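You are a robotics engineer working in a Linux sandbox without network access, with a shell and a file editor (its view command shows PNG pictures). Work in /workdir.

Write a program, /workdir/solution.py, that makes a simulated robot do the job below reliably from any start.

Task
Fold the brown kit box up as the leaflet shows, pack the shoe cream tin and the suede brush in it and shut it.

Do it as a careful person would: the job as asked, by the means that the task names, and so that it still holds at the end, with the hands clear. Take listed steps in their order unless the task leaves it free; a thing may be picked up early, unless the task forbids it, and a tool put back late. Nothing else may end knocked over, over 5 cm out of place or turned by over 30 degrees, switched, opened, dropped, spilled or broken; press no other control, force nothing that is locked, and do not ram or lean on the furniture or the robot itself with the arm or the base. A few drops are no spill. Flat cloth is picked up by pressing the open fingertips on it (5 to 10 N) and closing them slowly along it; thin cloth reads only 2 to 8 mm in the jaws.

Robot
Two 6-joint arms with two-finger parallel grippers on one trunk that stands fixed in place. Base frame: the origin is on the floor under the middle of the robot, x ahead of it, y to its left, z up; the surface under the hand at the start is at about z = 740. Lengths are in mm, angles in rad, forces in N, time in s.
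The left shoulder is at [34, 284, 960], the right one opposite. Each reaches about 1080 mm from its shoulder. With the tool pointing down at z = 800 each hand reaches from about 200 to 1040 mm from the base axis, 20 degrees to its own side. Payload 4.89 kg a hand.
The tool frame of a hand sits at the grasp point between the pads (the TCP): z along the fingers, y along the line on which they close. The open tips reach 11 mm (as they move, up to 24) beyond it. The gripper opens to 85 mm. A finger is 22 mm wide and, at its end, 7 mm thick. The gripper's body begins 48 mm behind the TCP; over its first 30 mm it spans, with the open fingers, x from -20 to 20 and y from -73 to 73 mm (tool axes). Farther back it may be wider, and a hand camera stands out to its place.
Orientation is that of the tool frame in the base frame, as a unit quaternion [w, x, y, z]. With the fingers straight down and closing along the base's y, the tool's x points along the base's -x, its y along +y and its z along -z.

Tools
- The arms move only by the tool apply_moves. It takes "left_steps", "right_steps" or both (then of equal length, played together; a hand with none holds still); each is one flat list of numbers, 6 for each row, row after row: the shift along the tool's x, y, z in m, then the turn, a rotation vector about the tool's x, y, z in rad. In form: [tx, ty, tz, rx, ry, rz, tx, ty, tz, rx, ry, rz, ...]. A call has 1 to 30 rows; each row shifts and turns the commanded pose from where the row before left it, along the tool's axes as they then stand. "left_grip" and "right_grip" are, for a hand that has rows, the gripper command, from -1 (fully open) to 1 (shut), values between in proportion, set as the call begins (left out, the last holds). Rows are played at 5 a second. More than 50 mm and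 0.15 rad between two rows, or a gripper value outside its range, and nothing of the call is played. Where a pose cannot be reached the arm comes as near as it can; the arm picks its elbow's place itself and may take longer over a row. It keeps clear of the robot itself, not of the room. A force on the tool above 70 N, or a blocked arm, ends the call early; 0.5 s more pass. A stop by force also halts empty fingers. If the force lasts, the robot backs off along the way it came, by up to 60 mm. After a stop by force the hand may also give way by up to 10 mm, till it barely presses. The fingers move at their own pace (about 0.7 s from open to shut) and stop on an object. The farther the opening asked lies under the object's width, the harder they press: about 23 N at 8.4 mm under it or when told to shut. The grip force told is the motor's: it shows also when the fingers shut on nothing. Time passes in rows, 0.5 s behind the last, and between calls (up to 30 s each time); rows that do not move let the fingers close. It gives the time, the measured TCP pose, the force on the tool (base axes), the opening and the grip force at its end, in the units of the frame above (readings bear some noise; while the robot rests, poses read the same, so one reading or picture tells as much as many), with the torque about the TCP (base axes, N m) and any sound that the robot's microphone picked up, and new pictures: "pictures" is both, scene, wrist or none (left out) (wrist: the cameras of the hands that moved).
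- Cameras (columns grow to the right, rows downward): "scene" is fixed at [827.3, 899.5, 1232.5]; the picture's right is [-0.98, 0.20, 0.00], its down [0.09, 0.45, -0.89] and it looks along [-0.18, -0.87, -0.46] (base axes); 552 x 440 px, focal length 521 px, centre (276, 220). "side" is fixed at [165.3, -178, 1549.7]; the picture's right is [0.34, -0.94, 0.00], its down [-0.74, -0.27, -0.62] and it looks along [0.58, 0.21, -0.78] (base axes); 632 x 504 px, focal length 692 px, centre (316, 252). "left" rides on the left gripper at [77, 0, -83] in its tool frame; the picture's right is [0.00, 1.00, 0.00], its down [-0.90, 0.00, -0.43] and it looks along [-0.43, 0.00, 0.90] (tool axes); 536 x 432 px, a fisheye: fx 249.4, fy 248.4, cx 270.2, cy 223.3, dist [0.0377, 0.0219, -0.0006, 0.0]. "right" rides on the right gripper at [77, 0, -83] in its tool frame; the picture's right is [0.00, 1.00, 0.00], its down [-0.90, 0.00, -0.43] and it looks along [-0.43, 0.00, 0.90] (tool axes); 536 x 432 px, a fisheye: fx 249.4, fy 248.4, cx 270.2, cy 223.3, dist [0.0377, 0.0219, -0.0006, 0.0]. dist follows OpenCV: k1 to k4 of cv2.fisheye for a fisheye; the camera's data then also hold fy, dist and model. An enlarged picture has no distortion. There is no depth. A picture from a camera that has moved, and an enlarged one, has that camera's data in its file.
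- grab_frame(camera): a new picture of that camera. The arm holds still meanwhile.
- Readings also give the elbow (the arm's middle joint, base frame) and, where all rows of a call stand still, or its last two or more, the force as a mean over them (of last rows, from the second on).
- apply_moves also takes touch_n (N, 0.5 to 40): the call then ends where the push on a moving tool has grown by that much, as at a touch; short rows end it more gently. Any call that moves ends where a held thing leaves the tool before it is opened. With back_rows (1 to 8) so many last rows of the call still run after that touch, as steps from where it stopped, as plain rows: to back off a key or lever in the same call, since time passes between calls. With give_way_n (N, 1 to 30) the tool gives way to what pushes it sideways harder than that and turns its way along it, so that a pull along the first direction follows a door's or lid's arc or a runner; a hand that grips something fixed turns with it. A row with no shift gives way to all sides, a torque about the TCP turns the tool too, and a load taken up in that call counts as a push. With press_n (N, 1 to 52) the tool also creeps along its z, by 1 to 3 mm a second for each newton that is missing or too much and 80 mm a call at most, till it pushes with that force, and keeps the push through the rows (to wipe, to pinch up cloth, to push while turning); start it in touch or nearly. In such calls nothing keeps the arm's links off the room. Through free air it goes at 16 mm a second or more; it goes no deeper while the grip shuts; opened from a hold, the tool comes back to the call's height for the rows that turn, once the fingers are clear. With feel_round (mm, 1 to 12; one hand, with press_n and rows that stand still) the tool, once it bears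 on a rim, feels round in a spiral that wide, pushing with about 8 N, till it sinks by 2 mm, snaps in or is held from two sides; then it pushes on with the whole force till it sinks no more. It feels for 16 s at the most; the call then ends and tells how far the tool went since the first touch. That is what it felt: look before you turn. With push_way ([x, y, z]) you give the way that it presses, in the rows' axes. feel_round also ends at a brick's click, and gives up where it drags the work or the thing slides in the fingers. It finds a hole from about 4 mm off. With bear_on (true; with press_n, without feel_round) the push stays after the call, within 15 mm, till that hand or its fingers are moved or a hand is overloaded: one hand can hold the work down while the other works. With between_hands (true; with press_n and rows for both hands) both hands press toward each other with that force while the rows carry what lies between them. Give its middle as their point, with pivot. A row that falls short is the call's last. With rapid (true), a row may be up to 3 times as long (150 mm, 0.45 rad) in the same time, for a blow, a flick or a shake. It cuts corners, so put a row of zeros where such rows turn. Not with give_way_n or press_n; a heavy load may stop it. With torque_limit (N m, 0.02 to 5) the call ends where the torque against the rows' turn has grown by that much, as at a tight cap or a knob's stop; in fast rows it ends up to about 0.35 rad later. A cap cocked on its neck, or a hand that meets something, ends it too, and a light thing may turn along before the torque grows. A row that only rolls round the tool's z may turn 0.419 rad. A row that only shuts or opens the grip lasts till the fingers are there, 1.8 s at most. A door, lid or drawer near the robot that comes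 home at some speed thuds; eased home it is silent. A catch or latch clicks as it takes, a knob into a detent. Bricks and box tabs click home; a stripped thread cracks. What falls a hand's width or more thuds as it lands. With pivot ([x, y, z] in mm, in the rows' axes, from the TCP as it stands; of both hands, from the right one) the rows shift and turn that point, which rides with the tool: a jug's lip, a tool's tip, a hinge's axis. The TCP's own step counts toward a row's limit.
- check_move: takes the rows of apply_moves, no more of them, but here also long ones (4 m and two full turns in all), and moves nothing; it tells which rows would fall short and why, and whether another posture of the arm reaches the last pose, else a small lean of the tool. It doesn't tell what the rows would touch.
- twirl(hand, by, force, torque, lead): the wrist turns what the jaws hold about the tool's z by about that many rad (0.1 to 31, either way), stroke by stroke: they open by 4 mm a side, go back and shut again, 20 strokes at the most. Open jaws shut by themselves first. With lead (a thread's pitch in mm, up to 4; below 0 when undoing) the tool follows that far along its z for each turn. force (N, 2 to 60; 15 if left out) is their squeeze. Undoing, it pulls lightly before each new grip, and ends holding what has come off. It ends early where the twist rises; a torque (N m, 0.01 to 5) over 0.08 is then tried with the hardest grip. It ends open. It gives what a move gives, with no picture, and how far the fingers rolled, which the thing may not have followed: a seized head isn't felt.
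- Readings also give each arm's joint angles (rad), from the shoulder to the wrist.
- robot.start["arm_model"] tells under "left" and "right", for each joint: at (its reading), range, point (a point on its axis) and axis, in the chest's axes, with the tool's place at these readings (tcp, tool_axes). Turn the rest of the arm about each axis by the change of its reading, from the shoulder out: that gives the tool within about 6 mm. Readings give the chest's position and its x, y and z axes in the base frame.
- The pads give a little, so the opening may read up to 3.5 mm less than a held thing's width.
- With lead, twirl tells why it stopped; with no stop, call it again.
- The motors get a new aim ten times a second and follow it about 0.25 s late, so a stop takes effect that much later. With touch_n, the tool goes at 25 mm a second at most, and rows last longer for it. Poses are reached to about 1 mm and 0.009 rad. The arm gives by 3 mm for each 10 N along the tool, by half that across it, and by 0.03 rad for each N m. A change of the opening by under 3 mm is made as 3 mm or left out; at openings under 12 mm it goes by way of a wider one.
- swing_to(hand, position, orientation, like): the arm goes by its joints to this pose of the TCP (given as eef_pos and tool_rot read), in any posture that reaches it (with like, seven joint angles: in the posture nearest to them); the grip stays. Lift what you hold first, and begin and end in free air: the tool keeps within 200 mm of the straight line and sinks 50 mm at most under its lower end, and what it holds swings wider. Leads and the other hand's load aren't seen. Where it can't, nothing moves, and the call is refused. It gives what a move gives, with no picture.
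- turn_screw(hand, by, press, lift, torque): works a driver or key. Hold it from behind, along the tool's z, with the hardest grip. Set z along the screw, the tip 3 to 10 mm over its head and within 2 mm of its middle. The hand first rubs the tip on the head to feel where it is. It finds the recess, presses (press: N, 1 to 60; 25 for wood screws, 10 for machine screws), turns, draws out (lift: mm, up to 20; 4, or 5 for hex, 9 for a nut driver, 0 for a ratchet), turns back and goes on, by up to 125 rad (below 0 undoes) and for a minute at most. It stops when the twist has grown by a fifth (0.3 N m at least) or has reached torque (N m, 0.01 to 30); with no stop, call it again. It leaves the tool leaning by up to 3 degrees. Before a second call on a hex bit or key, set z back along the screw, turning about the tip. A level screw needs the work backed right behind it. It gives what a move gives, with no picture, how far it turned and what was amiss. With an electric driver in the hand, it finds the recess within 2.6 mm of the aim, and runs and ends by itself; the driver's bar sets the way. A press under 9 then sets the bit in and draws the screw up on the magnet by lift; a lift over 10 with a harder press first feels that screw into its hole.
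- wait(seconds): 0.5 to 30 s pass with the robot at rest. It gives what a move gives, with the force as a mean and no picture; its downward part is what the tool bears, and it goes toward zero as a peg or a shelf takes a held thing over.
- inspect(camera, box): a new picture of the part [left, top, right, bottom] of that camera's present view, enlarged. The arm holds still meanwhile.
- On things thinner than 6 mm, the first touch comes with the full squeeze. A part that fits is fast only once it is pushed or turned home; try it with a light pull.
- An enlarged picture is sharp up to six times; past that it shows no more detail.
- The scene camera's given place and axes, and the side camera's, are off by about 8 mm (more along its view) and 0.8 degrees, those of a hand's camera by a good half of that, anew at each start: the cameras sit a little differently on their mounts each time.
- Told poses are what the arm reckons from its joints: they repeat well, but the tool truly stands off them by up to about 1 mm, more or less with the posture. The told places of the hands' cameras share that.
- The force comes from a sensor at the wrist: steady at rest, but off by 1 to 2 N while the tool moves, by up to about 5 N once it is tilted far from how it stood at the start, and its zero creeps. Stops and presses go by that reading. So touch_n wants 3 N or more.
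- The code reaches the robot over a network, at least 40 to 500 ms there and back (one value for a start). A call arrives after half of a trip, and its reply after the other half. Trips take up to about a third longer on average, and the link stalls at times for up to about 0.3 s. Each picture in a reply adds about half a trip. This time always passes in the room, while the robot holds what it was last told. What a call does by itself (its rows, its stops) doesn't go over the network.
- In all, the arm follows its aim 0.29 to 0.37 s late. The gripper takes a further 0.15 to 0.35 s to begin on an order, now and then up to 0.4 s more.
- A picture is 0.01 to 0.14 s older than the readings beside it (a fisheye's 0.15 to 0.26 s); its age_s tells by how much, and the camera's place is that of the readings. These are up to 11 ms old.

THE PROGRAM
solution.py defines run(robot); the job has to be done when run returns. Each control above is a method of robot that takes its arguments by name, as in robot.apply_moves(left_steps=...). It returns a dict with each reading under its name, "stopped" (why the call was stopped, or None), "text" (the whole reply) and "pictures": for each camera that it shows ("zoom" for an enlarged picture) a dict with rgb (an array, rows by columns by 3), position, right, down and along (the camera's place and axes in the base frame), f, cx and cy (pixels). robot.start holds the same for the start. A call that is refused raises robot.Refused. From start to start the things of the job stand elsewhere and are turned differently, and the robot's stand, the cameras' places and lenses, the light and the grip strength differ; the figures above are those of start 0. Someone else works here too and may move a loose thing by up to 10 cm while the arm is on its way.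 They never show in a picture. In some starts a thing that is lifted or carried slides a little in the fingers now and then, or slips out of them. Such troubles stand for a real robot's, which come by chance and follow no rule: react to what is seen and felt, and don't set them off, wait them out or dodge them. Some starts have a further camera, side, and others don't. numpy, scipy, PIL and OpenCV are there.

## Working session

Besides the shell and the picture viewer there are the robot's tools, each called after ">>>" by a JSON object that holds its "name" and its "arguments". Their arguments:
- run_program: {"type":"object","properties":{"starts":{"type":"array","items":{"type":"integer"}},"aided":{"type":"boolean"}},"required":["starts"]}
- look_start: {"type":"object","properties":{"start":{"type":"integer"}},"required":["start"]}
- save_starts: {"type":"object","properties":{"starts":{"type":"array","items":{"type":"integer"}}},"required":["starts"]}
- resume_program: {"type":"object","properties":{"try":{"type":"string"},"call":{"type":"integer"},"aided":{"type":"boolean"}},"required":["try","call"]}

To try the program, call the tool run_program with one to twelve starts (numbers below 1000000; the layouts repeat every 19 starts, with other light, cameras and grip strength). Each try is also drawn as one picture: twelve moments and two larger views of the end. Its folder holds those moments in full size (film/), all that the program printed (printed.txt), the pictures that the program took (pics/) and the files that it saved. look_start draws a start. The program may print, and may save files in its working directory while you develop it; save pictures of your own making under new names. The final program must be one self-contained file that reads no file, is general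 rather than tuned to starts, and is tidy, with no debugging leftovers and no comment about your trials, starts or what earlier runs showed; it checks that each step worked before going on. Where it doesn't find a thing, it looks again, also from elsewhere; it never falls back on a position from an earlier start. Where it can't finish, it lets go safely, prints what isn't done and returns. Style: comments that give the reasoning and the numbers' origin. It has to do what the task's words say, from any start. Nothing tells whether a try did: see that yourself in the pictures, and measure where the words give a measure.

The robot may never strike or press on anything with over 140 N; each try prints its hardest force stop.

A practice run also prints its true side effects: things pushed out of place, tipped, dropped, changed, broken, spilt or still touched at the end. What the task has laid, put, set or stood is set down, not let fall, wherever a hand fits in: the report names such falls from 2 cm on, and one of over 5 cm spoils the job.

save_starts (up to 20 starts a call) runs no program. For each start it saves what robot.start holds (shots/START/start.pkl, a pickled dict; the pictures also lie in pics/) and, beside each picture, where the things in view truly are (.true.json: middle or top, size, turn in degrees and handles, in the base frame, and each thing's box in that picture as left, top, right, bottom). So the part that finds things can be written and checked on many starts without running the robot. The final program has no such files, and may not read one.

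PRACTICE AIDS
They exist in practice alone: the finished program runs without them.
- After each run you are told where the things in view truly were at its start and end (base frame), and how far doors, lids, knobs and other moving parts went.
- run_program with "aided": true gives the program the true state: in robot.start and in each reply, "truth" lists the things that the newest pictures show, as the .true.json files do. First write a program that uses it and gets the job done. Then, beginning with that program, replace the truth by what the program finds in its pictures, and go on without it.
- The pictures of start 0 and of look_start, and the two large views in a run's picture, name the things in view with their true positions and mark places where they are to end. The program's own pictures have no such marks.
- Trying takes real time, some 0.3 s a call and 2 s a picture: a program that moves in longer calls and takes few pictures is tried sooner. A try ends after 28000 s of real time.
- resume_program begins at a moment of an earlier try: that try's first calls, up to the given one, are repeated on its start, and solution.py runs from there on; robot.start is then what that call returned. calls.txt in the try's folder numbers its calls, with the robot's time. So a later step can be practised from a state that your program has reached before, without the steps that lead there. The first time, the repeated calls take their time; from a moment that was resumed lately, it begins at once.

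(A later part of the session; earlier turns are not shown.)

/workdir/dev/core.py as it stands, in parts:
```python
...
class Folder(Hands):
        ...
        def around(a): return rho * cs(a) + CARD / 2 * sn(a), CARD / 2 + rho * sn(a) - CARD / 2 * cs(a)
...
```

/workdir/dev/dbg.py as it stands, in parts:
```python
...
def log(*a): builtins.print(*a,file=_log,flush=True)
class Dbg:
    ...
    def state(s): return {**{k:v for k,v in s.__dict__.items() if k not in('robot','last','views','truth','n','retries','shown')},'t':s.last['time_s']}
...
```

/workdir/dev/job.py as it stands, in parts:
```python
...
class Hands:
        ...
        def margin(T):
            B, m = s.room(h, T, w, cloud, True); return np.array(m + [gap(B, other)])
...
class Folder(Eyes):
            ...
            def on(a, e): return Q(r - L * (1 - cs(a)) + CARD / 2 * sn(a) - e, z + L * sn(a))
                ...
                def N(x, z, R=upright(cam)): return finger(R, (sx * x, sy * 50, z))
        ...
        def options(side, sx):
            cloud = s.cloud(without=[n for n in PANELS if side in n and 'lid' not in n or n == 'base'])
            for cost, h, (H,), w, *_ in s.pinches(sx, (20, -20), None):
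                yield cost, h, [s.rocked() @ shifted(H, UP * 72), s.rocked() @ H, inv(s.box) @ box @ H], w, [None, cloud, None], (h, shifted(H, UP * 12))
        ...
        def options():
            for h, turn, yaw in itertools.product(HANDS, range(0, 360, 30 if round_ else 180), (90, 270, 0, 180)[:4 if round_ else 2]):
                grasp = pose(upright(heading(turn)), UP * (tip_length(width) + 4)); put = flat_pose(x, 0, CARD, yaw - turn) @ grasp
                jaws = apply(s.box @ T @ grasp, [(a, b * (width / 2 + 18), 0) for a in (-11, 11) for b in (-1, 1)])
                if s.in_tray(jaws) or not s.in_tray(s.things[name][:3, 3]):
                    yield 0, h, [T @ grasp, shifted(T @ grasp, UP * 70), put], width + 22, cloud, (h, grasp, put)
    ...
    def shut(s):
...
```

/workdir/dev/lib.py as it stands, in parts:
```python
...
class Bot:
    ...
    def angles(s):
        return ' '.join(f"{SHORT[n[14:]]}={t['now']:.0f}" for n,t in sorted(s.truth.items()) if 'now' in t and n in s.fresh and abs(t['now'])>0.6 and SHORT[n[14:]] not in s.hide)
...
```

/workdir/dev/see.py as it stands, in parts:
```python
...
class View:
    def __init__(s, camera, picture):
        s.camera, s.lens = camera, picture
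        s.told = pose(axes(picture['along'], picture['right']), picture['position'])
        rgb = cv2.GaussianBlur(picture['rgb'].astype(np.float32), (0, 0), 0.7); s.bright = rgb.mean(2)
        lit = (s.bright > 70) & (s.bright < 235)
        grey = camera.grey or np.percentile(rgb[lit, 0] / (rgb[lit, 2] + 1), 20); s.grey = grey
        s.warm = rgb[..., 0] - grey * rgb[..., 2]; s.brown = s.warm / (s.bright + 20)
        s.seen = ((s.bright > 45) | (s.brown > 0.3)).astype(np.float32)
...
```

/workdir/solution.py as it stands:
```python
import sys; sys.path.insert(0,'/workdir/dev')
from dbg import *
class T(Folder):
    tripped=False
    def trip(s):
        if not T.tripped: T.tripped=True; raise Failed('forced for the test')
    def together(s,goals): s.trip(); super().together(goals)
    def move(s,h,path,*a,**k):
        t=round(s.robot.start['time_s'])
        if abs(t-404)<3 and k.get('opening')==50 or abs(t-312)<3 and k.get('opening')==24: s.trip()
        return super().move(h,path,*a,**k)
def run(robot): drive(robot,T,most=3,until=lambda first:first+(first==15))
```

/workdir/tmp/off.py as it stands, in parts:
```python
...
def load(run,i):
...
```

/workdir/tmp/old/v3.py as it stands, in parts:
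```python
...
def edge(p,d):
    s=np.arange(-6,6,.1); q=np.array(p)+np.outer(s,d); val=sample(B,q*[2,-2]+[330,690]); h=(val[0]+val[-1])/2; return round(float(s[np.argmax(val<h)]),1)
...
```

```bash
mkdir -p /workdir/src; cd /workdir; cat > src/p1.py <<'E'
"""Folds the brown kit box as its leaflet shows, packs the suede brush and the shoe cream tin, and shuts it.

The leaflet's order is: sides up, the four ears in, front wall up, inner wall rolled over till its tabs click, back
wall up, lid wings and tuck flap in, lid shut. At each crease one hand (the holder) keeps the card on the table while
the other (the worker) bends it with its shut fingers. Each step is planned for the place where the box is seen to
lie, is checked by pictures, force or sound, and is done again if it has not worked.

The methods rest on these measured properties of the card:
- A crease is a spring up to about 16 degrees (0.26 N m) and yields beyond. Let go, it keeps about 0.6 of its largest
  angle less 14 degrees, so a panel has to be bent well past the place where it is to stay.
- Friction is about 0.5 between finger and card, and about 0.4 between card and table.

Lengths are in mm, angles in degrees and forces in N. A pose is a 4 x 4 matrix. The box's frame has its origin on the
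table under the middle of the base, -y toward the front wall and +y toward the lid.
"""
import itertools
from collections import namedtuple

import cv2
import numpy as np
from scipy.ndimage import map_coordinates
from scipy.spatial import cKDTree
from scipy.spatial.transform import Rotation

X, Y, UP = np.eye(3)
HANDS = ('left', 'right')
OTHER = {'left': 'right', 'right': 'left'}


class Failed(Exception):
    """A step cannot go on as it was planned."""


# ---------------------------------------------------------------------------------------------------------- poses

def sin(angle):
    return np.sin(np.radians(angle))


def cos(angle):
    return np.cos(np.radians(angle))


def heading(angle):
    return np.array([cos(angle), sin(angle), 0.])


def unit(vector):
    return np.asarray(vector, float) / np.linalg.norm(vector)


def rot(axis, angle):
    return Rotation.from_rotvec(unit(axis) * np.radians(angle)).as_matrix()


def pose(R=np.eye(3), position=(0, 0, 0)):
    T = np.eye(4)
    T[:3, :3], T[:3, 3] = R, position
    return T


def flat_pose(x, y, z, yaw):
    return pose(rot(UP, yaw), [x, y, z])


def yaw_of(T):
    return np.degrees(np.arctan2(T[1, 0], T[0, 0]))


def inv(T):
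    return pose(T[:3, :3].T, -T[:3, :3].T @ T[:3, 3])


def apply(T, points):
    return np.asarray(points, float) @ T[:3, :3].T + T[:3, 3]


def shifted(T, shift):
    return pose(T[:3, :3], T[:3, 3] + shift)


def distance(A, B):
    return np.linalg.norm((A - B)[:3, 3])


def axes(z, x):
    """The rotation with this z axis whose x axis lies nearest to the given one."""
    z = unit(z)
    x = unit(x - np.dot(x, z) * z)
    return np.column_stack([x, np.cross(z, x), z])


def upright(camera, toward=X, lean=0):
    """Fingers down, the hand's camera on the given side, and the wrist leaning toward another."""
    return axes(-(UP * cos(lean) + toward * sin(lean)), camera)


def step_between(A, B):
    """The shift and the rotation vector that lead from A to B, in the axes of A."""
    D = inv(A) @ B
    return D[:3, 3], Rotation.from_matrix(D[:3, :3]).as_rotvec()


# ----------------------------------------------------------------------------------------- the box and the things
# Sizes are measured on the flat blank; they are the same wherever it lies.

CARD = 2.7          # thickness; the hinges run at half of it
WALL_TOP = 53.7     # height of the folded front wall and of the shut lid
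FRONT_REACH = 105.8  # from the base's front hinge to the free edge of the flat inner wall
SIDES = {'left': -1, 'right': 1}
THINGS = {'suede brush': (85, 30, 24), 'shoe cream tin': (54, 54, 21)}  # length, width, height

Panel = namedtuple('Panel', 'parent hinge out outline')  # "out" points from the hinge to the free edge


def mirrored(half):
    return half + [(-x, y) for x, y in reversed(half)]


def blank_panels():
    """The panels of the flat blank, each after the one that it hangs on."""
    inner_wall = [(93, -139.3), (90.5, -187.5), (72, -187.5), (67, -191), (39, -191), (33, -187.5)]
    side = [(96.5, -78.2), (147.7, -78.2), (147.7, 78.2), (96.5, 78.2)]
    wing = [(92, 140), (102, 142), (110, 147), (118, 155), (125, 167), (135, 191), (135, 264), (92, 279)]
    ear = [(99, 78.2), (145.3, 78.2), (145.3, 118), (136, 137), (99, 137)]
    panels = {
        'base': Panel(None, (0, 0), X, mirrored([(96.5, -81.7), (96.5, 81.7)])),
        'front wall': Panel('base', (0, -81.7), -Y, mirrored([(95, -81.7), (95, -132.7)])),
        'wall top': Panel('front wall', (0, -132.7), -Y, mirrored([(93, -132.7), (93, -139.3)])),
        'inner wall': Panel('wall top', (0, -139.3), -Y, mirrored(inner_wall)),
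        'back wall': Panel('base', (0, 81.7), Y, mirrored([(96, 81.7), (96, 132.7)])),
        'lid': Panel('back wall', (0, 132.7), Y, mirrored([(92, 132.7), (92, 285.8)])),
        'lid flap': Panel('lid', (0, 285.8), Y, mirrored([(87, 285.8), (87, 288), (74.5, 329)])),
    }
    for name, sx in SIDES.items():
        panels[f'{name} side'] = Panel('base', (96.5 * sx, 0), sx * X, [(x * sx, y) for x, y in side])
        panels[f'{name} lid wing'] = Panel('lid', (92 * sx, 215), sx * X, [(x * sx, y) for x, y in wing])
        for end, sy in (('front', -1), ('back', 1)):
            outline = [(x * sx, y * sy) for x, y in ear]
            panels[f'{name} {end} ear'] = Panel(f'{name} side', (122 * sx, 78.2 * sy), sy * Y, outline)
    return panels


def along_outline(outline, pitch):
    corners = np.array(outline, float)
    return np.vstack([np.linspace(a, b, int(np.linalg.norm(b - a) / pitch) + 1, endpoint=False)
                      for a, b in zip(corners, np.roll(corners, -1, 0))])


def face_points(outline):
    """Points on a panel, closer together than a finger is wide."""
    corners = np.array(outline, np.float32)
    (x0, y0), (x1, y1) = corners.min(0), corners.max(0)
    inner = [(x, y) for x in np.arange(x0, x1, 14.) for y in np.arange(y0, y1, 14.)
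             if cv2.pointPolygonTest(corners, (float(x), float(y)), False) > 0]
    points = np.vstack([along_outline(outline, 8), np.reshape(inner, (-1, 2))])
    return np.column_stack([points, np.full(len(points), CARD / 2)])


def rim_points(outline):
    """A panel's outline on its lower and on its upper face."""
    return np.array([[[*point, z] for point in along_outline(outline, 7)] for z in (0, CARD)])


PANELS = blank_panels()
FACE = {name: face_points(panel.outline) for name, panel in PANELS.items()}
RIM = {name: rim_points(panel.outline) for name, panel in PANELS.items()}
EARS = [name for name in PANELS if name.endswith('ear')]
TRAY = [name for name in PANELS if 'lid' not in name and name not in ('base', 'back wall')]


def panel_frames(angles, root='base'):
    """How each panel has moved from its place in the blank. The root is the panel that lies on the table."""
    frames = {'base': np.eye(4)}
    for name, panel in PANELS.items():
        if panel.parent:
            R, hinge = rot(np.cross(panel.out, UP), angles.get(name, 0)), np.array([*panel.hinge, CARD / 2])
            frames[name] = frames[panel.parent] @ pose(R, hinge - R @ hinge)
    back = inv(frames[root])
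    return {name: back @ T for name, T in frames.items()}


def rims(box, angles, root='base'):
    frames = panel_frames(angles, root)
    return [apply(box @ frames[name], RIM[name]) for name in PANELS]


def swung(radius, angle):
    """How far out from its hinge, and how high, a point on the outer face of a raised panel lies."""
    return radius * cos(angle) + CARD / 2 * sin(angle), CARD / 2 + radius * sin(angle) - CARD / 2 * cos(angle)


def is_round(name):
    return THINGS[name][0] == THINGS[name][1]


def thing_rim(name, T, more=0):
    """The lower and upper outline of a thing, grown by a margin."""
    length, width, height = THINGS[name]
    a, b = length / 2 + more, width / 2 + more
    if is_round(name):
        ring = np.array([heading(angle) * a for angle in range(0, 360, 20)])
    else:
        ring = np.array([(a, b, 0), (-a, b, 0), (-a, -b, 0), (a, -b, 0)])
    return apply(T, [ring, ring + UP * height])


def over_tray(box, points, less=0):
    """Whether points lie over the tray's floor, which spans 186 x 150 mm between the folded walls."""
    return (abs(apply(inv(box), points)[..., :2] - (0, 3)) < (93 - less, 75 - less)).all(-1)


def leaflet_rim(leaflet, more=0):
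    """The leaflet is an A3 sheet on a stand that leans back by 27 degrees; its pose is that of its lower edge."""
    x, low, high = 210 + more, -more, 297 + more
    across, up = along_outline([(-x, low), (x, low), (x, high), (-x, high)], 20).T
    return apply(leaflet, [np.column_stack([across, up * sin(27), up * cos(27)])] * 2)


# ------------------------------------------------------------------------------------------------------- the arms

TIP = 24            # the shut fingertips reach this far beyond the TCP
HALF_WIDE = 11      # half of their width, along the tool's x
HALF_THICK = 5.7    # half of their joint thickness, along the tool's y
FINGERTIP_BALLS = 2  # the first rows of hand_balls; they are meant to touch the card


def tip_length(opening):
    """The fingers swing on links of 57 mm, so their tips draw back from 24 to 11 mm as they open."""
    return TIP - 0.92 * (56.9 - np.sqrt(57.15 ** 2 - (opening / 2 - 5) ** 2))


def finger(R, place, point=(0, 0, TIP)):
    """The pose of the TCP that puts a point of the fingertips (tool axes) at the given place."""
    return pose(R, np.asarray(place, float) - R @ point)


def lowest(R):
    """The lowest corner of the shut fingertips; along a level edge, its middle."""
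    return np.array([*-np.sign(R[2, :2].round(2)) * (HALF_WIDE, HALF_THICK), TIP])


def front_edge(R, opening=0):
    """The middle of the fingertips' narrow side that faces the box's +y."""
    return HALF_WIDE * np.sign(R[1, 0]), 0, tip_length(opening)


def hand_balls(opening):
    """Balls (x, y, z, radius; tool axes) that fill the hand's measured outline."""
    half, knuckle = opening / 2, 44 + opening * 0.1
    pairs = [(half + 2, 12 - opening * 0.15, 12), (half + 4, -8 - opening * 0.1, 13), (half * 0.8 + 14, -35, 21),
             (knuckle, -66, 23), (knuckle - 5, -88, 22)]
    body = [(0, 0, -80, 30), (0, 0, -125, 42), (-38, 0, -100, 27)]
    camera = [(81, 0, -96, 22), (55, 0, -112, 12)]
    wrist = [(0, 0, -165, 44), (0, 0, -205, 44), (0, 0, -242, 50), (0, 0, -275, 46)]
    return np.array([(0, side * y, z, r) for y, z, r in pairs for side in (1, -1)] + body + camera + wrist, float)


def gap(A, B):
    """The least distance between two sets of balls."""
    return (np.linalg.norm(A[:, None, :3] - B[None, :, :3], axis=2) - A[:, None, 3] - B[None, :, 3]).min()


Posture = namedtuple('Posture', 'wrist bend forearm elbow across roll reach')


class Arm:
    """One arm with its elbow up. The robot does not keep its hands off each other or off the room, so this does.

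    The lengths come from robot.start["arm_model"]: upper arm 425, forearm 392, wrist offsets 134, 127 and 100,
    and 242 from the wrist to the TCP. The last joint turns by 175 degrees either way.
    """

    def __init__(self, side):
        self.side = side
        self.shoulder = np.array([60, 420. * side, 960])

    def solve(self, T):
        """The joints' places, the last joint's angle (roll) and the way left till the arm is stretched or folded."""
        wrist = T[:3, 3] - 242 * T[:3, 2]
        x, y, _ = wrist - self.shoulder
        ahead = heading(np.degrees(np.arctan2(y, x) + self.side * np.arcsin(min(1, 134 / np.hypot(x, y)))))
        left = np.cross(UP, ahead)
        across = -self.side * left
        link = unit(np.cross(T[:3, 2], left))
        bend = wrist - 100 * link
        forearm = bend - 127 * across
        out, up = (forearm - self.shoulder) @ ahead, (forearm - self.shoulder)[2]
        span = np.hypot(out, up)
        chord = np.clip(span, 40, 816)
        lift = np.arctan2(up, out) + np.arccos((425 ** 2 + chord ** 2 - 392 ** 2) / (2 * 425 * chord))
        elbow = self.shoulder + 425 * (np.cos(lift) * ahead + np.sin(lift) * UP)
        roll = np.degrees(np.arctan2(link @ T[:3, 1], -link @ T[:3, 0]))
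        return Posture(wrist, bend, forearm, elbow, across, roll, min(817 - span, span - 200))

    def spare(self, T):
        """The margin to the joints' limits; a degree of roll counts as 2 mm."""
        posture = self.solve(T)
        return min(2 * (172 - abs(posture.roll)), posture.reach - 4)

    def within_reach(self, T, margin):
        """The pose, drawn toward the middle of the arm's range as far as need be."""
        for _ in range(200):
            posture = self.solve(T)
            if posture.reach > margin:
                break
            away = (posture.wrist - self.shoulder) * [1, 1, 0]
            T = shifted(T, unit(away) * 3 * np.sign(500 - np.linalg.norm(away)))
        return T

    def balls(self, T, opening):
        """Balls that fill the hand and the arm, in the base frame."""
        def link(a, b, radius, count):
            return np.column_stack([np.linspace(a, b, count), np.full(count, radius)])

        wrist, bend, forearm, elbow, across, *_ = self.solve(T)
        hand = hand_balls(opening)
        hand[:, :3] = apply(T, hand[:, :3])
        return np.vstack([hand, link(wrist, bend + (bend - wrist) / 4, 46, 4), link(bend, forearm - across * 20, 48, 4),
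                          link(forearm, elbow, 48, 8), link(elbow + across * 131, self.shoulder + across * 138, 65, 7)])

    def blend(self, A, B):
        """Poses on the straight way from A to B. The last joint turns evenly, so it never meets its stop."""
        first, last = self.solve(A).roll, self.solve(B).roll
        turn = max(abs(last - first), np.degrees(np.linalg.norm(step_between(A, B)[1])))
        count = int(max(distance(A, B) / 30, turn / 7.5)) + 1
        path = []
        for part in np.arange(1, count) / count:
            T = A + (B - A) * part
            T[:3, :3] = axes(T[:3, 2], X)
            path.append(T @ pose(rot(UP, first + (last - first) * part - self.solve(T).roll)))
        return path + [B]


ARM = {hand: Arm(1 if hand == 'left' else -1) for hand in HANDS}


E
cat > src/p2.py <<'E'
# --------------------------------------------------------------------------------------------------------- seeing
# "Warm" is red less blue, after the camera's colour cast is taken out; "brown" is warm over brightness, so that
# shadows do not count. The table and the leaflet read under 0.1 in brown, the card 0.25 to 0.5.

BROWN = 0.19


def sample(image, uv):
    return map_coordinates(image, np.reshape(uv, (-1, 2)).T[::-1], order=1).reshape(uv.shape[:-1])


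def grown(mask, size):
    return cv2.dilate(mask.astype(np.uint8), np.ones((size, size))) > 0


class Camera:
    """What is learnt about a camera: how it sits on its mount (shift and turn) and its colour cast."""

    def __init__(self, name):
        self.mount = np.zeros(6)
        self.doubt = np.repeat([4, 0.5] if name in HANDS else [10, 1], 3)  # the mounts' stated errors
        self.grey = None


class View:
    """One picture."""

    def __init__(self, camera, picture):
        self.camera, self.lens = camera, picture
        self.told = pose(axes(picture['along'], picture['right']), picture['position'])
        rgb = cv2.GaussianBlur(picture['rgb'].astype(np.float32), (0, 0), 0.7)
        self.bright = rgb.mean(2)
        # Most of what is lit is grey table, so a low percentile of red over blue tells the cast.
        lit = (self.bright > 70) & (self.bright < 235)
        self.grey = camera.grey or np.percentile(rgb[lit, 0] / (rgb[lit, 2] + 1), 20)
        self.warm = rgb[..., 0] - self.grey * rgb[..., 2]
        self.brown = self.warm / (self.bright + 20)
        # The black grippers hide what is behind them.
        self.seen = ((self.bright > 45) | (self.brown > 0.3)).astype(np.float32)

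    def pixels(self, points):
        mount, lens = self.camera.mount, self.lens
        place = self.told @ pose(Rotation.from_rotvec(np.radians(mount[3:])).as_matrix(), mount[:3])
        x, y, z = np.moveaxis(apply(inv(place), points), -1, 0)
        r = np.hypot(x, y) + 1e-9
        angle = np.minimum(np.arctan2(r, z), 1.45)  # what lies behind the camera falls outside the picture
        if lens.get('model') == 'fisheye':
            scale = angle * (1 + sum(k * angle ** (2 * i + 2) for i, k in enumerate(lens['dist']))) / r
        else:
            scale = np.tan(angle) / r
        return np.stack([lens['cx'] + lens['f'] * scale * x, lens['cy'] + lens.get('fy', lens['f']) * scale * y], -1)

    def covered(self, outlines):
        return silhouette([self.pixels(outline) for outline in outlines], self.bright.shape)

    def card_votes(self):
        """1 on card, -1 off it, and 0 where a gripper is in the way."""
        return np.where(self.brown > BROWN, 1, -self.seen).astype(np.float32)


def silhouette(outlines, shape):
    """The mask of slabs, each given by its lower and upper outline in pixels."""
    mask = np.zeros(shape, np.uint8)
    for low, high in outlines:
        for ring in (low, high, np.vstack([low, low[:1], high[:1], high[::-1]])):
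            cv2.fillPoly(mask, [np.round(ring * 16).astype(np.int32)], 1, shift=4)
    return mask


class Plan:
    """A square grid on a level plane. What lies in that plane looks the same on it from every camera."""

    def __init__(self, centre, z, half, pitch):
        self.pitch, self.corner, self.z = pitch, np.array(centre[:2]) - half, z
        line = np.arange(0, 2 * half, pitch)
        x, y = np.meshgrid(self.corner[0] + line, self.corner[1] + line)
        self.points = np.dstack([x, y, np.full(x.shape, z)])

    def mean(self, views, image_of, least=1):
        """The mean of an image over the views; NaN where fewer than the least number of them see the grid."""
        total, count = np.zeros((2, *self.points.shape[:2]), np.float32)
        for view in views:
            uv = view.pixels(self.points)
            seen = sample(view.seen, uv)
            total += seen * sample(image_of(view).astype(np.float32), uv)
            count += seen
        return np.where(count > least - 0.5, total / np.maximum(count, 0.5), np.nan)

    def match(self, image, inside, around, yaws, half):
        """The score and pose at which a shape stands out best: its mean less that of its surround."""
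        known, image = np.isfinite(image).astype(np.float32), np.nan_to_num(image).astype(np.float32)

        def mean_and_cover(mask):
            kernel = (mask / mask.sum()).astype(np.float32)
            total, cover = (cv2.filter2D(m, -1, kernel, borderType=cv2.BORDER_CONSTANT) for m in (image, known))
            return total / np.maximum(cover, 0.01), cover

        count = int(half / self.pitch)
        x, y = np.meshgrid(*[np.arange(-count, count + 1) * self.pitch] * 2)
        found = []
        for yaw in yaws:
            u, v = x * cos(yaw) + y * sin(yaw), y * cos(yaw) - x * sin(yaw)
            shape = inside(u, v)
            (inner, inner_cover), (outer, outer_cover) = mean_and_cover(shape), mean_and_cover(around(u, v) & ~shape)
            # A shape of which more than a fifth is unseen counts for less.
            weight = np.minimum(1, np.minimum(inner_cover, outer_cover) / 0.8)
            _, score, _, at = cv2.minMaxLoc((inner - outer) * weight)
            found.append((score, flat_pose(*self.corner + self.pitch * np.array(at), self.z, yaw)))
        return best_of(found)


def best_of(scored):
    return max(scored, key=lambda item: item[0])


def find_blank(views, table):
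    """The flat blank, anywhere in the arms' range, to about 10 mm."""
    def shape(mask):
        return lambda u, v: sample(mask, np.dstack([u, v]) / 2 + 250) > 0

    flat = silhouette([outline[..., :2] / 2 + 250 for outline in rims(np.eye(4), {})], (500, 500))  # 2 mm a pixel
    plan = Plan((650, 0), table, 650, 8)
    card = plan.mean(views, lambda view: (view.brown > BROWN) & (view.brown < 0.52))
    return plan.match(card, shape(flat), shape(cv2.dilate(flat, np.ones((25, 25)))), range(0, 360, 3), 380)


def find_leaflet(views, box):
    """The leaflet's white lower edge lies in the table's plane; its whole outline tells which such edge it is."""
    white = {view: np.clip(view.bright / np.percentile(view.bright, 99) * 4 - 2.6, 0, 1) for view in views}

    def whiteness(outline):
        seen, value = np.sum([[sample(image, view.pixels(outline[0])) for image in (view.seen, white[view])]
                              for view in views], 0)
        return value.sum() / (seen.sum() + 50)

    plan = Plan(box[:3, 3], box[2, 3], 700, 7)
    image = plan.mean(views, white.get, least=2)
    edges = [plan.match(image, lambda u, v: (abs(u) < 210) & (v > 0) & (v < 21),
                        lambda u, v: (abs(u) < 260) & (abs(v) < 21), range(yaw, yaw + 30, 2), 265)[1]
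             for yaw in range(0, 360, 30)]
    return best_of((whiteness(leaflet_rim(T, -8)) - whiteness(leaflet_rim(T, 12)), T) for T in edges)


def find_table_edges(views, box):
    """The table's edge toward the robot and one square to it, each as (yaw of the outward normal, distance).

    The floor is a little warmer in colour than the table, so an edge is a line along which brown rises outward.
    """
    plan = Plan(box[:3, 3], box[2, 3], 500, 4)
    brown = plan.mean(views, lambda view: view.brown, least=3)
    brown[grown(brown > 0.13, 5)] = np.nan
    slope = np.nan_to_num(np.dstack(np.gradient(np.clip(brown, 0, 0.04))[::-1])).reshape(-1, 2)
    points = plan.points.reshape(-1, 3) - box[:3, 3]

    def line(yaw):
        normal = heading(yaw)
        out = points @ normal
        profile = np.bincount((out[out > 0] / plan.pitch).astype(int), slope[out > 0] @ normal[:2])
        profile = np.convolve(profile, [-0.5, -0.5, 0, 1, 1, 0, -0.5, -0.5], 'same')
        return profile.max(), yaw, plan.pitch * profile.argmax() + normal @ box[:3, 3]

    first = max(map(line, np.arange(90, 270, 0.5)))
    return [first[1:], max(line(first[1] + 90), line(first[1] - 90))[1:]]


def footprint(name, more):
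    length, width, _ = THINGS[name]
    if is_round(name):
        return lambda u, v: np.hypot(u, v) < width / 2 + more
    return lambda u, v: (abs(u) < length / 2 + more) & (abs(v) < width / 2 + more)


def find_on_table(views, name, centre, half, hidden):
    """A brown patch of the thing's size at the height of its top, outside the outlines of what is known.

    The score is near 1 where the thing lies.
    """
    masks = {}
    for view in views:
        glare = view.bright > 1.2 * cv2.medianBlur(view.bright.astype(np.uint8), 101)  # the tin's lid may shine
        masks[view] = ((view.brown > 0.25) | glare & is_round(name)) & ~grown(view.covered(hidden), 5)
    table, yaws = centre[2], range(0, 180, 10)
    for half, pitch in ((half, 5), (80, 1.5)):
        plan = Plan(centre, table + THINGS[name][2] - 1, half, pitch)
        score, T = plan.match(plan.mean(views, masks.get), footprint(name, 0), footprint(name, 12),
                              [0] if is_round(name) else yaws, 64)
        centre, yaws = T[:3, 3], yaw_of(T) + np.arange(-8, 9, 2)
    return score, flat_pose(*centre[:2], table, yaw_of(T))


def find_in_tray(view, name, box, others):
    """On the brown floor of the tray, the brush shows by its lighter wood and the tin by the gold ring on its lid.

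    Their contrasts in log warm, 0.6 and 0.28, are scaled to 1.
    """
    def ring(inner, outer):
        return lambda u, v: (np.hypot(u, v) > inner) & (np.hypot(u, v) < outer)

    floor = box[2, 3] + CARD
    plan = Plan(box[:3, 3], floor + THINGS[name][2] - 1, 130, 1)
    image = plan.mean([view], lambda view: np.log(np.maximum(view.warm, 5)))
    image[~over_tray(box, plan.points) | grown(plan.mean([view], lambda view: view.brown) < 0.1, 7)] = np.nan
    for other, T in others.items():
        u, v, _ = np.moveaxis(apply(inv(T), plan.points), -1, 0)
        image[footprint(other, 6)(u, v)] = np.nan
    if is_round(name):
        (score, T), contrast = plan.match(image, ring(21, 23.5), ring(18, 26.5), [0], 30), 0.28
    else:
        (score, T), contrast = plan.match(image, footprint(name, -2), footprint(name, 8), range(0, 180, 4), 60), 0.6
    return score / contrast, flat_pose(*T[:2, 3], floor, yaw_of(T))


Edges = namedtuple('Edges', 'face index normal place agree')


def card_edges(view, outlines, reach):
    """Where the card ends in the picture, within so many pixels along the normals of the model's silhouette.

    Gives the rim points that found an edge (face and index), their normals, the edges' places along these, and
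    for each rim point in sight whether its edge lies within 2 pixels.
    """
    uv = [view.pixels(outline) for outline in outlines]
    mask = silhouette(uv, view.bright.shape).astype(np.float32)
    ahead = np.vstack([np.roll(high, -1, 0) - high for _, high in uv])
    behind = np.vstack([high - np.roll(high, 1, 0) for _, high in uv])
    length = np.linalg.norm(ahead, axis=1) + 1e-6
    straight = ((ahead * behind).sum(1) > 0.95 * length * np.linalg.norm(behind, axis=1)) & (length > 1)

    # Either side of a rim may be the outer one, and either face of the card may reach farther there.
    normal = ahead[:, ::-1] * [1, -1] / length[:, None]
    index, normal = np.tile(np.arange(len(normal)), 2), np.vstack([normal, -normal])
    uv = np.concatenate(uv, 1)
    face = (((uv[1] - uv[0])[index] * normal).sum(1) > 0).astype(int)
    point = uv[face, index]

    def across(image, steps):
        return sample(image, point[:, None] + normal[:, None] * np.array(steps)[:, None])

    outer = np.tile(straight, 2) & (across(mask, (2.5, 4.5, 7)).max(1) < 0.1) & (across(mask, (-2, -4)).min(1) > 0.9)
    face, index, normal, point = face[outer], index[outer], normal[outer], point[outer]

    # An edge has card 3 pixels inside it and neither card nor a black gripper 3 pixels outside. It lies where
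    # warm drops fastest; of two such drops the nearer is preferred.
    steps = np.arange(-reach - 4, reach + 4.1, 0.5)
    brown, warm, bright = (across(image, steps) for image in (view.brown, view.warm, view.bright))
    ends = (brown[:, :-12] > BROWN + 0.04) & (brown[:, 12:] < BROWN - 0.04)
    ends &= bright[:, 12:] > 0.3 * bright[:, :-12] + 10
    drop, middle = np.maximum(warm[:, 5:-7] - warm[:, 7:-5], 0) * ends, steps[6:-6]
    peak = np.argmax(drop * (1 - 0.5 * abs(middle) / (reach + 1)), 1)
    weight = drop ** 2 * (abs(middle - middle[peak, None]) < 2)
    found = weight.sum(1) > 0
    offset = (weight * middle).sum(1) / np.maximum(weight.sum(1), 1e-9)
    in_sight = bright[:, abs(steps) < 5].min(1) > 45
    return Edges(face[found], index[found], normal[found], ((point * normal).sum(1) + offset)[found],
                 (found & (abs(offset) < 2))[in_sight])


Fit = namedtuple('Fit', 'box angles agree spread')


def fit(views, box, angles, free=(), root='base', calibrate=False, reaches=(16, 12, 8, 5, 4, 3)):
    """Moves the model till its silhouette lies on the card's edges: robust least squares, with a shrinking reach.

    "free" gives the panels whose angles may change, each with its doubt. To calibrate, the table's height and the
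    cameras' mounts change too. The result tells the share of the silhouette that agrees, and the place's spread.
    """
    free = dict(free)
    cameras = list(dict.fromkeys(view.camera for view in views)) if calibrate else []
    start = np.concatenate([[*box[:3, 3], yaw_of(box)], [angles.get(name, 0) for name in free],
                            *[camera.mount for camera in cameras]])
    doubt = np.concatenate([[30, 30, 3 if calibrate else 1e-3, 10], list(free.values()),
                            *[camera.doubt for camera in cameras]])

    def take(values):
        for camera, mount in zip(cameras, values[4 + len(free):].reshape(-1, 6)):
            camera.mount = mount
        return flat_pose(*values[:4]), {**angles, **dict(zip(free, values[4:]))}

    def misses(values):
        points = np.concatenate(rims(*take(values), root), 1)
        return np.concatenate([(view.pixels(points[e.face, e.index]) * e.normal).sum(1) - e.place
                               for view, e in zip(views, edges)])

    values = start.copy()
    for reach in reaches:
        outlines = rims(*take(values), root)
        edges = [card_edges(view, outlines, reach) for view in views]
        miss, change = misses(values), np.zeros(len(values))
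        slope = np.column_stack([misses(values + 0.05 * axis) - miss for axis in np.eye(len(values))]) / 0.05
        for _ in range(6):
            weight = 0.3 / (1 + ((miss + slope @ change) / (reach / 4)) ** 2)
            normal = slope.T @ (slope * weight[:, None]) + np.diag(doubt ** -2.)
            change = -np.linalg.solve(normal, slope.T @ (weight * miss) + (values - start) / doubt ** 2)
        values = values + change
    agree = np.concatenate([e.agree for e in edges])
    return Fit(*take(values), agree.mean() if len(agree) else 0, np.sqrt(np.diag(np.linalg.inv(normal))[:2].max()))


def search_box(views, box, angles, root):
    """The coarse place of a box that has been moved, by up to 140 mm and 60 degrees."""
    frames = panel_frames(angles, root)
    points = np.vstack([apply(frames[name], FACE[name]) for name in PANELS])[::11]
    shifts = np.array([(x, y, 0) for x, y in itertools.product(np.arange(-140, 141, 10.), repeat=2)])
    votes, found = [view.card_votes() for view in views], []
    for turn in range(-60, 61, 5):
        T = box @ pose(rot(UP, turn))
        moved = apply(T, points) + shifts[:, None]
        score = sum(sample(vote, view.pixels(moved)).mean(1) for view, vote in zip(views, votes))
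        found.append((score.max(), shifted(T, shifts[score.argmax()])))
    return best_of(found)[1]


def search_angle(views, box, angles, root, name):
    """The coarse angle of one panel. Where the pictures do not tell, it stays near the expected one."""
    votes = [view.card_votes() for view in views]

    def score(angle):
        outlines = rims(box, {**angles, name: angle}, root)
        overlap = sum((view.covered(outlines) * vote).sum() for view, vote in zip(views, votes))
        return overlap - 3 * abs(angle - angles.get(name, 0))

    return max(range(0, 121, 4), key=score)


E
```

```text
(no output)
```

```bash
cd /workdir; cat > src/p3.py <<'E'
# --------------------------------------------------------------------------------------------------------- moving

# One way for a hand to do its part of a step: the poses that it passes (box frame), the card in its way at each,
# what the step needs to carry it out, and the thing that it is after, which is then no obstacle.
Option = namedtuple('Option', 'cost hand poses opening clouds payload wanted', defaults=[None])
Rated = namedtuple('Rated', 'room cost hand balls payload')
NO_WAY = (-99, None)
AMPLE = 22  # room beyond this is worth no lean of the hand


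def rows_for(start, path, mm):
    """The rows of apply_moves along a path, none longer than so many mm or than 0.14 rad."""
    rows = []
    for goal in path:
        shift, turn = step_between(start, goal)
        count = int(max(np.linalg.norm(shift) / mm, np.linalg.norm(turn) / 0.14)) + 1
        poses = [start @ pose(Rotation.from_rotvec(turn * part).as_matrix(), shift * part)
                 for part in np.linspace(0, 1, count + 1)]
        for A, B in zip(poses, poses[1:]):
            shift, turn = step_between(A, B)
            rows.append([*shift / 1000, *turn])
        start = goal
    return rows


def flat_list(rows):
    return [float(value) for row in rows for value in row]


def still(count):
    return [[0] * 6] * count


class Hands:
    """Moves the hands, and keeps them off each other and off all that is known of the room."""

    def __init__(self, robot):
        self.robot = robot
        self.readings = dict(robot.start)
        self.heard = ''
        self.aim = {hand: self.at(hand) for hand in HANDS}  # the commanded poses
        self.opening = {hand: self.width(hand) for hand in HANDS}  # the commanded openings
        self.zero = {hand: np.zeros(3) for hand in HANDS}
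        self.load = dict.fromkeys(HANDS)  # the thing that each hand carries
        self.table, self.table_edges = 740., []  # the stated height, till it is measured
        self.box, self.angles, self.root = None, {}, 'base'
        self.leaflet = None
        self.things, self.last_seen = {}, {}

    def call(self, control, **arguments):
        reply = getattr(self.robot, control)(**arguments)
        self.readings.update(reply)
        self.heard += ' '.join(line for line in reply['text'].split('\n') if line.startswith('heard'))
        return reply

    def at(self, hand):
        w, x, y, z = self.readings[hand + '_tool_rot']
        return pose(Rotation.from_quat([x, y, z, w]).as_matrix(), self.readings[hand + '_eef_pos'])

    def beyond(self, hand, T):
        """How far the hand stands from a pose, in the box's frame."""
        return (inv(self.box) @ self.at(hand) - T)[:3, 3]

    def force(self, hand):
        """The force on the hand since it last settled, in the box's axes."""
        return self.box[:3, :3].T @ (np.array(self.readings[hand + '_ft_force']) - self.zero[hand])

    def width(self, hand):
        return self.readings[hand + '_gripper_width']

    def settle(self, hand):
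        """In free air: takes the measured pose as the commanded one, and the force as zero."""
        self.aim[hand] = self.at(hand)
        self.zero[hand] = np.array(self.readings[hand + '_ft_force'])

    def move(self, hand, path, mm=45, rest=1, opening=None, **options):
        """Moves through poses of the base frame at so many mm a row, then rests for some rows.

        Returns the reason for a stop at a touch, or for one where card sprang out of the jaws. Other stops fail.
        """
        path = path if isinstance(path, list) else [path]
        rows = rows_for(self.aim[hand], path, mm) + still(rest)
        if opening is not None:
            self.opening[hand] = opening
            options[hand + '_grip'] = float(1 - opening / 42.5)
        for first in range(0, len(rows), 30):
            why = self.call('apply_moves', **{hand + '_steps': flat_list(rows[first:first + 30])}, **options)['stopped']
            if why:
                self.aim[hand] = self.at(hand)
            emptied = 'held thing' in (why or '')
            if self.load[hand] and (emptied or self.width(hand) < 12):
                name, self.load[hand] = self.load[hand], None
                self.last_seen[name] = self.at(hand)[:3, 3]
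                raise Failed(f'the {name} has slipped out of the jaws')
            if why and not emptied and 'touch_n' not in options:
                raise Failed(f'the {hand} hand was {why}')
            if why:
                return why
        self.aim[hand] = self.at(hand) if 'press_n' in options else path[-1]
        return None

    def go(self, hand, path, **options):
        """Like move, in the box's frame."""
        return self.move(hand, [self.box @ T for T in (path if isinstance(path, list) else [path])], **options)

    def nudge(self, goals):
        """Shifts both hands at once by a few mm, to poses in the box's frame."""
        steps = {}
        for hand, T in goals.items():
            shift = step_between(self.aim[hand], self.box @ T)[0] / 1000
            steps[hand + '_steps'] = flat_list([[*shift / 3, 0, 0, 0]] * 3 + still(3))
            self.aim[hand] = self.box @ T
        why = self.call('apply_moves', **steps)['stopped']
        if why:
            raise Failed(f'a hand was {why}')

    def grip(self, hand, opening):
        self.move(hand, self.aim[hand], rest=4, opening=opening)

    def release(self, hand, opening):
        """Opens while easing upward: fingers that are pressed on the table jam as they open."""
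        self.aim[hand] = self.at(hand)
        self.move(hand, shifted(self.aim[hand], UP * 3), rest=3, opening=opening)

    def rise(self, mm):
        count = int(mm / 40) + 1
        rows = {hand: [[*self.at(hand)[2, :3] * mm / count / 1000, 0, 0, 0]] * count + still(2) for hand in HANDS}
        self.call('apply_moves', **{hand + '_steps': flat_list(rows[hand]) for hand in HANDS})
        for hand in HANDS:
            self.settle(hand)

    def rise_to(self, height):
        self.rise(max(1, *(self.table + height - self.at(hand)[2, 3] for hand in HANDS)))

    def cloud(self, angles=(), without=(), root=None):
        """The card as an obstacle, in the box's frame."""
        frames = panel_frames({**self.angles, **dict(angles)}, root or self.root)
        return cKDTree(np.vstack([apply(frames[name], FACE[name]) for name in PANELS if name not in without]))

    def off_leaflet(self, points):
        """The distance from the wedge that the leaflet and its stand fill: 440 wide, 193 deep and 265 high."""
        x, y, z = np.moveaxis(apply(inv(self.leaflet), points), -1, 0)
        out = np.stack([abs(x) - 220, z * sin(27) - y * cos(27), z - 265, y - 193], -1)
        return np.where(out.max(-1) > 0, np.linalg.norm(np.maximum(out, 0), axis=-1), out.max(-1))

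    def off_things(self, points, wanted=None):
        """The distance from the brush and the tin, each taken as a bar with round ends."""
        least = np.full(points.shape[:-1], 999.)
        for name, T in self.things.items():
            if name != wanted:
                length, width, height = THINGS[name]
                straight = 0 if is_round(name) else (length - width) / 2 + 3
                x, y, z = np.moveaxis(apply(inv(T), points), -1, 0)
                beside = np.maximum(np.hypot(np.maximum(abs(x) - straight, 0), y) - width / 2, 0)
                least = np.minimum(least, np.hypot(beside, np.maximum(z - height, 0)))
        return least

    def on_table(self, points):
        """How far inside the table's edges points lie."""
        return np.min([out - points @ heading(yaw) for yaw, out in self.table_edges], 0)

    def room(self, hand, T, opening, cloud, at_work=False, wanted=None):
        """The arm's balls, and its margins to the joints' limits, the leaflet, the things, the card and the table.

        At work the fingertips touch card and table, and the rest of the hand may come 12 mm nearer than on the way.
        """
        balls = ARM[hand].balls(T, opening)
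        if self.load[hand]:
            length, width, _ = THINGS[self.load[hand]]
            ends = apply(T, [(side * (length - width) / 2, 0, 10) for side in (-1, 1)])
            balls = np.vstack([balls, np.column_stack([ends, [width / 2 + 3] * 2])])
        free, nearer = (balls[FINGERTIP_BALLS:], 12) if at_work else (balls, 0)
        leaflet = card = 99
        if self.leaflet is not None:
            leaflet = (self.off_leaflet(balls[:, :3]) - balls[:, 3]).min()
        if cloud is not None:
            card = (cloud.query(apply(inv(self.box), free[:, :3]))[0] - free[:, 3]).min()
        things = (self.off_things(balls[:, :3], wanted) - balls[:, 3]).min()
        table = (free[:, 2] - free[:, 3]).min() - self.table
        return balls, [ARM[hand].spare(T), leaflet, things + nearer, card + nearer, table + nearer]

    def rate(self, options):
        """The options that are in reach, the best first."""
        rated = []
        for cost, hand, poses, opening, clouds, payload, wanted in options:
            poses = [self.box @ T for T in poses]
            if any(ARM[hand].spare(T) < -4 for T in poses):
                continue
            rolls = [ARM[hand].solve(T).roll for T in poses]
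            if (abs(np.diff(rolls)) > 180).any():  # the last joint would have to pass its stop
                continue
            stages = zip(range(max(len(poses), len(clouds))), itertools.cycle(poses), itertools.cycle(clouds))
            balls, margins = zip(*(self.room(hand, T, opening, cloud, True, wanted) for _, T, cloud in stages))
            rated.append(Rated(min(AMPLE, np.min(margins)), cost + 0.01 * abs(rolls[0]), hand, balls, payload))
        return sorted(rated, key=lambda option: option.cost - option.room)

    def choose(self, workers, holders=None):
        """The room and the payload of the best option, or of the best pair for two hands."""
        workers = self.rate(workers)
        if not workers:
            return NO_WAY
        if holders is None:
            return workers[0].room, workers[0].payload
        holders, score, best = self.rate(holders), -np.inf, NO_WAY
        for a in workers:
            for b in holders:
                cost = a.cost + b.cost
                if b.room - cost <= score:
                    break
                if a.hand != b.hand and a.room - cost > score:
                    room = min(a.room, b.room, *(gap(p, q) for p in a.balls for q in b.balls))
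                    if room - cost > score:
                        score, best = room - cost, (room, (a.payload, b.payload))
        return best

    def best(self, ways):
        """Ways come in the order of preference; the first with 15 mm of room is good enough."""
        found = NO_WAY
        for way in ways:
            found = best_of([found, self.choose(*way)])
            if found[0] > 15:
                break
        return found

    def plan(self, ways):
        room, payload = self.best(ways)
        if room < 0:
            raise Failed('there is no room for the hands')
        return payload

    def home(self, hand):
        """Out of the other hand's way, above the leaflet, and with the camera looking at the table."""
        return pose(upright(-X), [400, 400 * ARM[hand].side, self.table + 330])

    def detours(self, hand, start, goal):
        """Poses to pass on the way: first plainly up, across and down, then by way of home, then at random."""
        def raised(T, height, back):
            inward = unit((ARM[hand].shoulder - T[:3, 3]) * [1, 1, 0])
            return shifted(T, UP * max(0, self.table + height - T[2, 3]) + back * inward)

        for height, first, last in itertools.product((110, 170, 240, 320), (0, 40), (0, 40)):
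            yield [raised(start, height, first), raised(goal, height, last)]
        for height, back in itertools.product((130, 220, 320), (0, 40)):
            yield [raised(start, height, back), self.home(hand), raised(goal, height, back)]
        random = np.random.default_rng(0)
        for _ in range(60):
            yield [shifted(T, random.normal(0, 45, 3) + 130 * (UP * random.random() - T[:3, 2] * random.random()))
                   for T in (start, goal)]

    def route(self, hand, goal, opening, other_pose):
        """A free path to the goal while the other hand stands at the given pose, or None."""
        start, cloud = self.at(hand), None if self.box is None else self.cloud()
        other = ARM[OTHER[hand]].balls(other_pose, self.opening[OTHER[hand]])

        def margins(T):
            balls, room = self.room(hand, T, opening, cloud)
            return np.array(room + [gap(balls, other)])

        def is_free(T):
            # The ends may be tighter than the rest of the way, which has to widen by a tenth of its distance.
            near_ends = [room - 3 + 0.1 * distance(T, end) for room, end in ends]
            return (margins(T) >= np.min([[2, 25, 15, 15, 15, 25], *near_ends], 0)).all()

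        ends = [(margins(T), T) for T in (start, goal)]
        if ends[1][0][-1] < 0:
            return None
        for via in self.detours(hand, start, goal):
            path = [T for A, B in zip([start] + via, via + [goal]) for T in ARM[hand].blend(A, B)]
            if all(map(is_free, path)):
                return path
        return None

    def follow(self, hand, path, opening=None):
        self.settle(hand)
        self.move(hand, path, rest=2, opening=opening)
        self.settle(hand)
        if distance(self.at(hand), path[-1]) > 10:
            raise Failed(f'the {hand} hand fell short')

    def travel(self, goals, openings=()):
        """Takes one hand or both to their goals, in an order that leaves each a free way; one may wait at home."""
        goals, openings = {hand: ARM[hand].within_reach(T, 5) for hand, T in goals.items()}, dict(openings)
        widest = {hand: max(self.opening[hand], openings.get(hand, 0)) for hand in HANDS}
        for parked in (None, *(hand for hand in HANDS if [hand] != list(goals))):
            if parked:
                path = self.route(parked, self.home(parked), widest[parked], self.at(OTHER[parked]))
                if path is None:
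                    continue
                self.follow(parked, path)
            for order in itertools.permutations(goals):
                paths, stands = {}, {hand: self.at(hand) for hand in HANDS}
                for hand in order:
                    paths[hand] = self.route(hand, goals[hand], widest[hand], stands[OTHER[hand]])
                    stands[hand] = goals[hand]
                    if paths[hand] is None:
                        break
                else:
                    for hand in order:
                        self.follow(hand, paths[hand], openings.get(hand))
                    return
        raise Failed('there is no free way for the hands')

    def presses(self, points, clouds, leans=(0, 15, 27, 38), height=CARD):
        """Options for shut fingers to press on points of the box, where the table bears these."""
        for hand, point, lean in itertools.product(HANDS, points, leans):
            if self.on_table(apply(self.box, [*point, 0])) < 15:
                continue
            for toward, camera in itertools.product(range(0, 360, 45) if lean else [0], range(0, 360, 45)):
                R = upright(heading(camera), heading(toward), lean)
                stand = finger(R, [*point, height], lowest(R))
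                yield Option(lean * 0.2, hand, [stand], 0, clouds, (hand, stand))


E
cat > src/p4.py <<'E'
# -------------------------------------------------------------------------------------------------------- looking

class Eyes(Hands):
    """Finds the box, the leaflet and the things, and keeps track of them."""

    def __init__(self, robot):
        super().__init__(robot)
        self.cameras = {name: Camera(name) for name in (*HANDS, 'scene')}
        self.locked = ()  # the panels that the tabs hold square

    def grab(self, camera):
        return View(self.cameras[camera], self.call('grab_frame', camera=camera)['pictures'][camera])

    def overhead(self, hand, point, roll, height):
        """A pose with this angle of the last joint, from which the hand's camera looks at the point."""
        T = pose(upright(X), [*point[:2], self.table + height])
        for _ in range(4):
            T = T @ pose(rot(UP, roll - ARM[hand].solve(T).roll))
            T[:2, 3] = point[:2] + T[:2, 0] * height / 4  # the camera is tilted back toward the fingers
            T = ARM[hand].within_reach(T, 30)
        return T

    def tour(self, point, rolls, height=330):
        """Pictures of a point from above, by each hand in turn. Where a pose has no room, the hand turns less."""
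        views, cloud = [], None if self.box is None else self.cloud()
        for hand in HANDS:
            parked = ARM[OTHER[hand]].balls(self.home(OTHER[hand]), 85)
            for roll in rolls:
                for part in (1, 0.7, 0.4):
                    T = self.overhead(hand, point, roll * part, height)
                    balls, margins = self.room(hand, T, 85, cloud)
                    if min(*margins, gap(balls, parked)) > 10:
                        self.travel({hand: T}, {hand: 85})
                        views.append(self.grab(hand))
                        break
            self.travel({hand: self.home(hand)})
        return views

    def find_box(self):
        """Finds the flat blank, and returns the hands' views of it and the scene camera's.

        Its outline, seen from all round, also tells how each camera sits on its mount.
        """
        views = [self.grab(camera) for camera in self.cameras]
        for elsewhere in ((600, 0), (750, 250), (600, -250), None):
            score, box = find_blank(views, self.table)
            if score > 0.6:
                views = self.tour(apply(box, [0, 40, 0]), (-110, 0, 110)) + [self.grab('scene')]
                found = fit(views, box, {}, calibrate=True)
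                if found.agree > 0.85:
                    self.box, self.table = found.box, found.box[2, 3]
                    return views[:-1], views[-1]
                for camera in self.cameras.values():
                    camera.mount = np.zeros(6)
            if elsewhere:
                views = self.tour(np.array(elsewhere), (0,)) + [self.grab('scene')]
        raise Failed('the flat box is not to be seen')

    def survey(self):
        self.rise_to(330)
        self.travel({hand: self.home(hand) for hand in HANDS})
        close, scene = self.find_box()
        views = close + [scene]
        # Later pictures may show little but card, so the colour casts are kept from these.
        for camera in {view.camera for view in views}:
            camera.grey = np.median([view.grey for view in views if view.camera is camera])
        self.table_edges = find_table_edges(close, self.box)
        score, leaflet = find_leaflet(views, self.box)
        if score < 0.15:
            raise Failed('the leaflet is not to be seen')
        self.leaflet = leaflet
        for name in THINGS:
            if not self.find(name, close, self.box[:3, 3], 550):
                self.spot(name)
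        self.feel_table()
        box = flat_pose(*self.box[:2, 3], self.table, yaw_of(self.box))
        self.box = fit(views, box, {}, calibrate=True, reaches=(6, 4, 3)).box
        return True

    def feel_table(self):
        """Pictures tell the table's height to some mm only, and the card's edge is under 3 mm high."""
        hand, stand = self.plan([[self.presses([(0, 0)], [self.cloud()], leans=[0])]])
        self.travel({hand: self.box @ shifted(stand, UP * 18)}, {hand: 0})
        if not self.go(hand, shifted(stand, -UP * 15), mm=2, touch_n=4):
            raise Failed('the table is not where it was seen')
        self.table = self.at(hand)[2, 3] - TIP - CARD
        self.move(hand, shifted(self.at(hand), UP * 100), rest=2)

    def find(self, name, views, centre, half):
        """Seeks a thing on the table round a point and, once there is a tray, in that; first where it should be."""
        others = {other: T for other, T in self.things.items() if other != name}
        hidden = rims(self.box, self.angles) + [leaflet_rim(self.leaflet)]
        hidden += [thing_rim(other, T, 3) for other, T in others.items()]
        found = [find_on_table(views, name, [*centre[:2], self.table], half, hidden)]
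        above = [view for view in views if unit((view.told - self.box)[:3, 3])[2] > cos(30)]  # else walls hide it
        if self.locked and above:
            inside = best_of(find_in_tray(view, name, self.box, others) for view in above)
            found.insert(0 if over_tray(self.box, centre) else 1, inside)
        for score, T in found:
            if score > 0.6:
                self.things[name] = T
                return True
        return False

    def lose_sight(self, name):
        self.last_seen[name] = self.things.pop(name)[:3, 3]

    def spot(self, name, views=()):
        """Finds a thing anew: in these views, else from above its last place, above the tray, and farther round."""
        if name in self.things:
            self.lose_sight(name)
        centre = self.last_seen.get(name, self.box[:3, 3])
        if views and self.find(name, views, centre, 170):
            return
        for point, height, half in ((centre, 330, 170), (self.box[:3, 3], 200, 170), (centre, 400, 500)):
            if self.find(name, self.tour(point, (-50, 50), height), centre, half):
                return
        raise Failed(f'the {name} is not to be seen')

    def match(self, views, names, root, guess, moved):
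        """Fits one idea of the box's state. A fit that leaves its place open by over 1.5 mm scores nothing."""
        angles = {**self.angles, **guess}
        box = search_box(views, self.box, angles, root) if moved else self.box
        free = {name: 15 if name in names else 3 for name in PANELS
                if name in names or angles.get(name, 0) > 0 and name not in self.locked}
        if names:
            box = fit(views, box, angles, root=root, reaches=(16, 10, 6)).box
        for name in names:
            angles[name] = search_angle(views, box, angles, root, name)
        found = fit(views, box, angles, free, root)
        return found.agree * (found.spread < 1.5), found.box, found.angles, root

    def look(self, *names, holding=False):
        """Fits the box, and the angles of the named panels, to new pictures; free hands look again from elsewhere."""
        # With its back wall half up, the box may rest on its base or on its lid.
        rocking = 15 < self.angles.get('back wall', 0) < 70 and not holding
        roots = ('base', 'lid') if rocking else (self.root,)
        # The front wall may be rolled over, half rolled or straight.
        guesses = [{'wall top': a, 'inner wall': a} for a in (90, 50, 0)] if 'front wall' in names else [{}]
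        for roll in (None,) if holding else (None, -30, 40):
            views = [self.grab(hand) for hand in HANDS] if roll is None else self.tour(self.box[:3, 3], (roll,))
            views.append(self.grab('scene'))
            for moved in (False, True):
                score, *found = best_of(self.match(views, names, root, guess, moved)
                                        for root in roots for guess in guesses)
                if score > 0.6:
                    self.box, self.angles, self.root = found
                    return
        raise Failed('the box is not to be seen')


E
```

```text
(no output)
```

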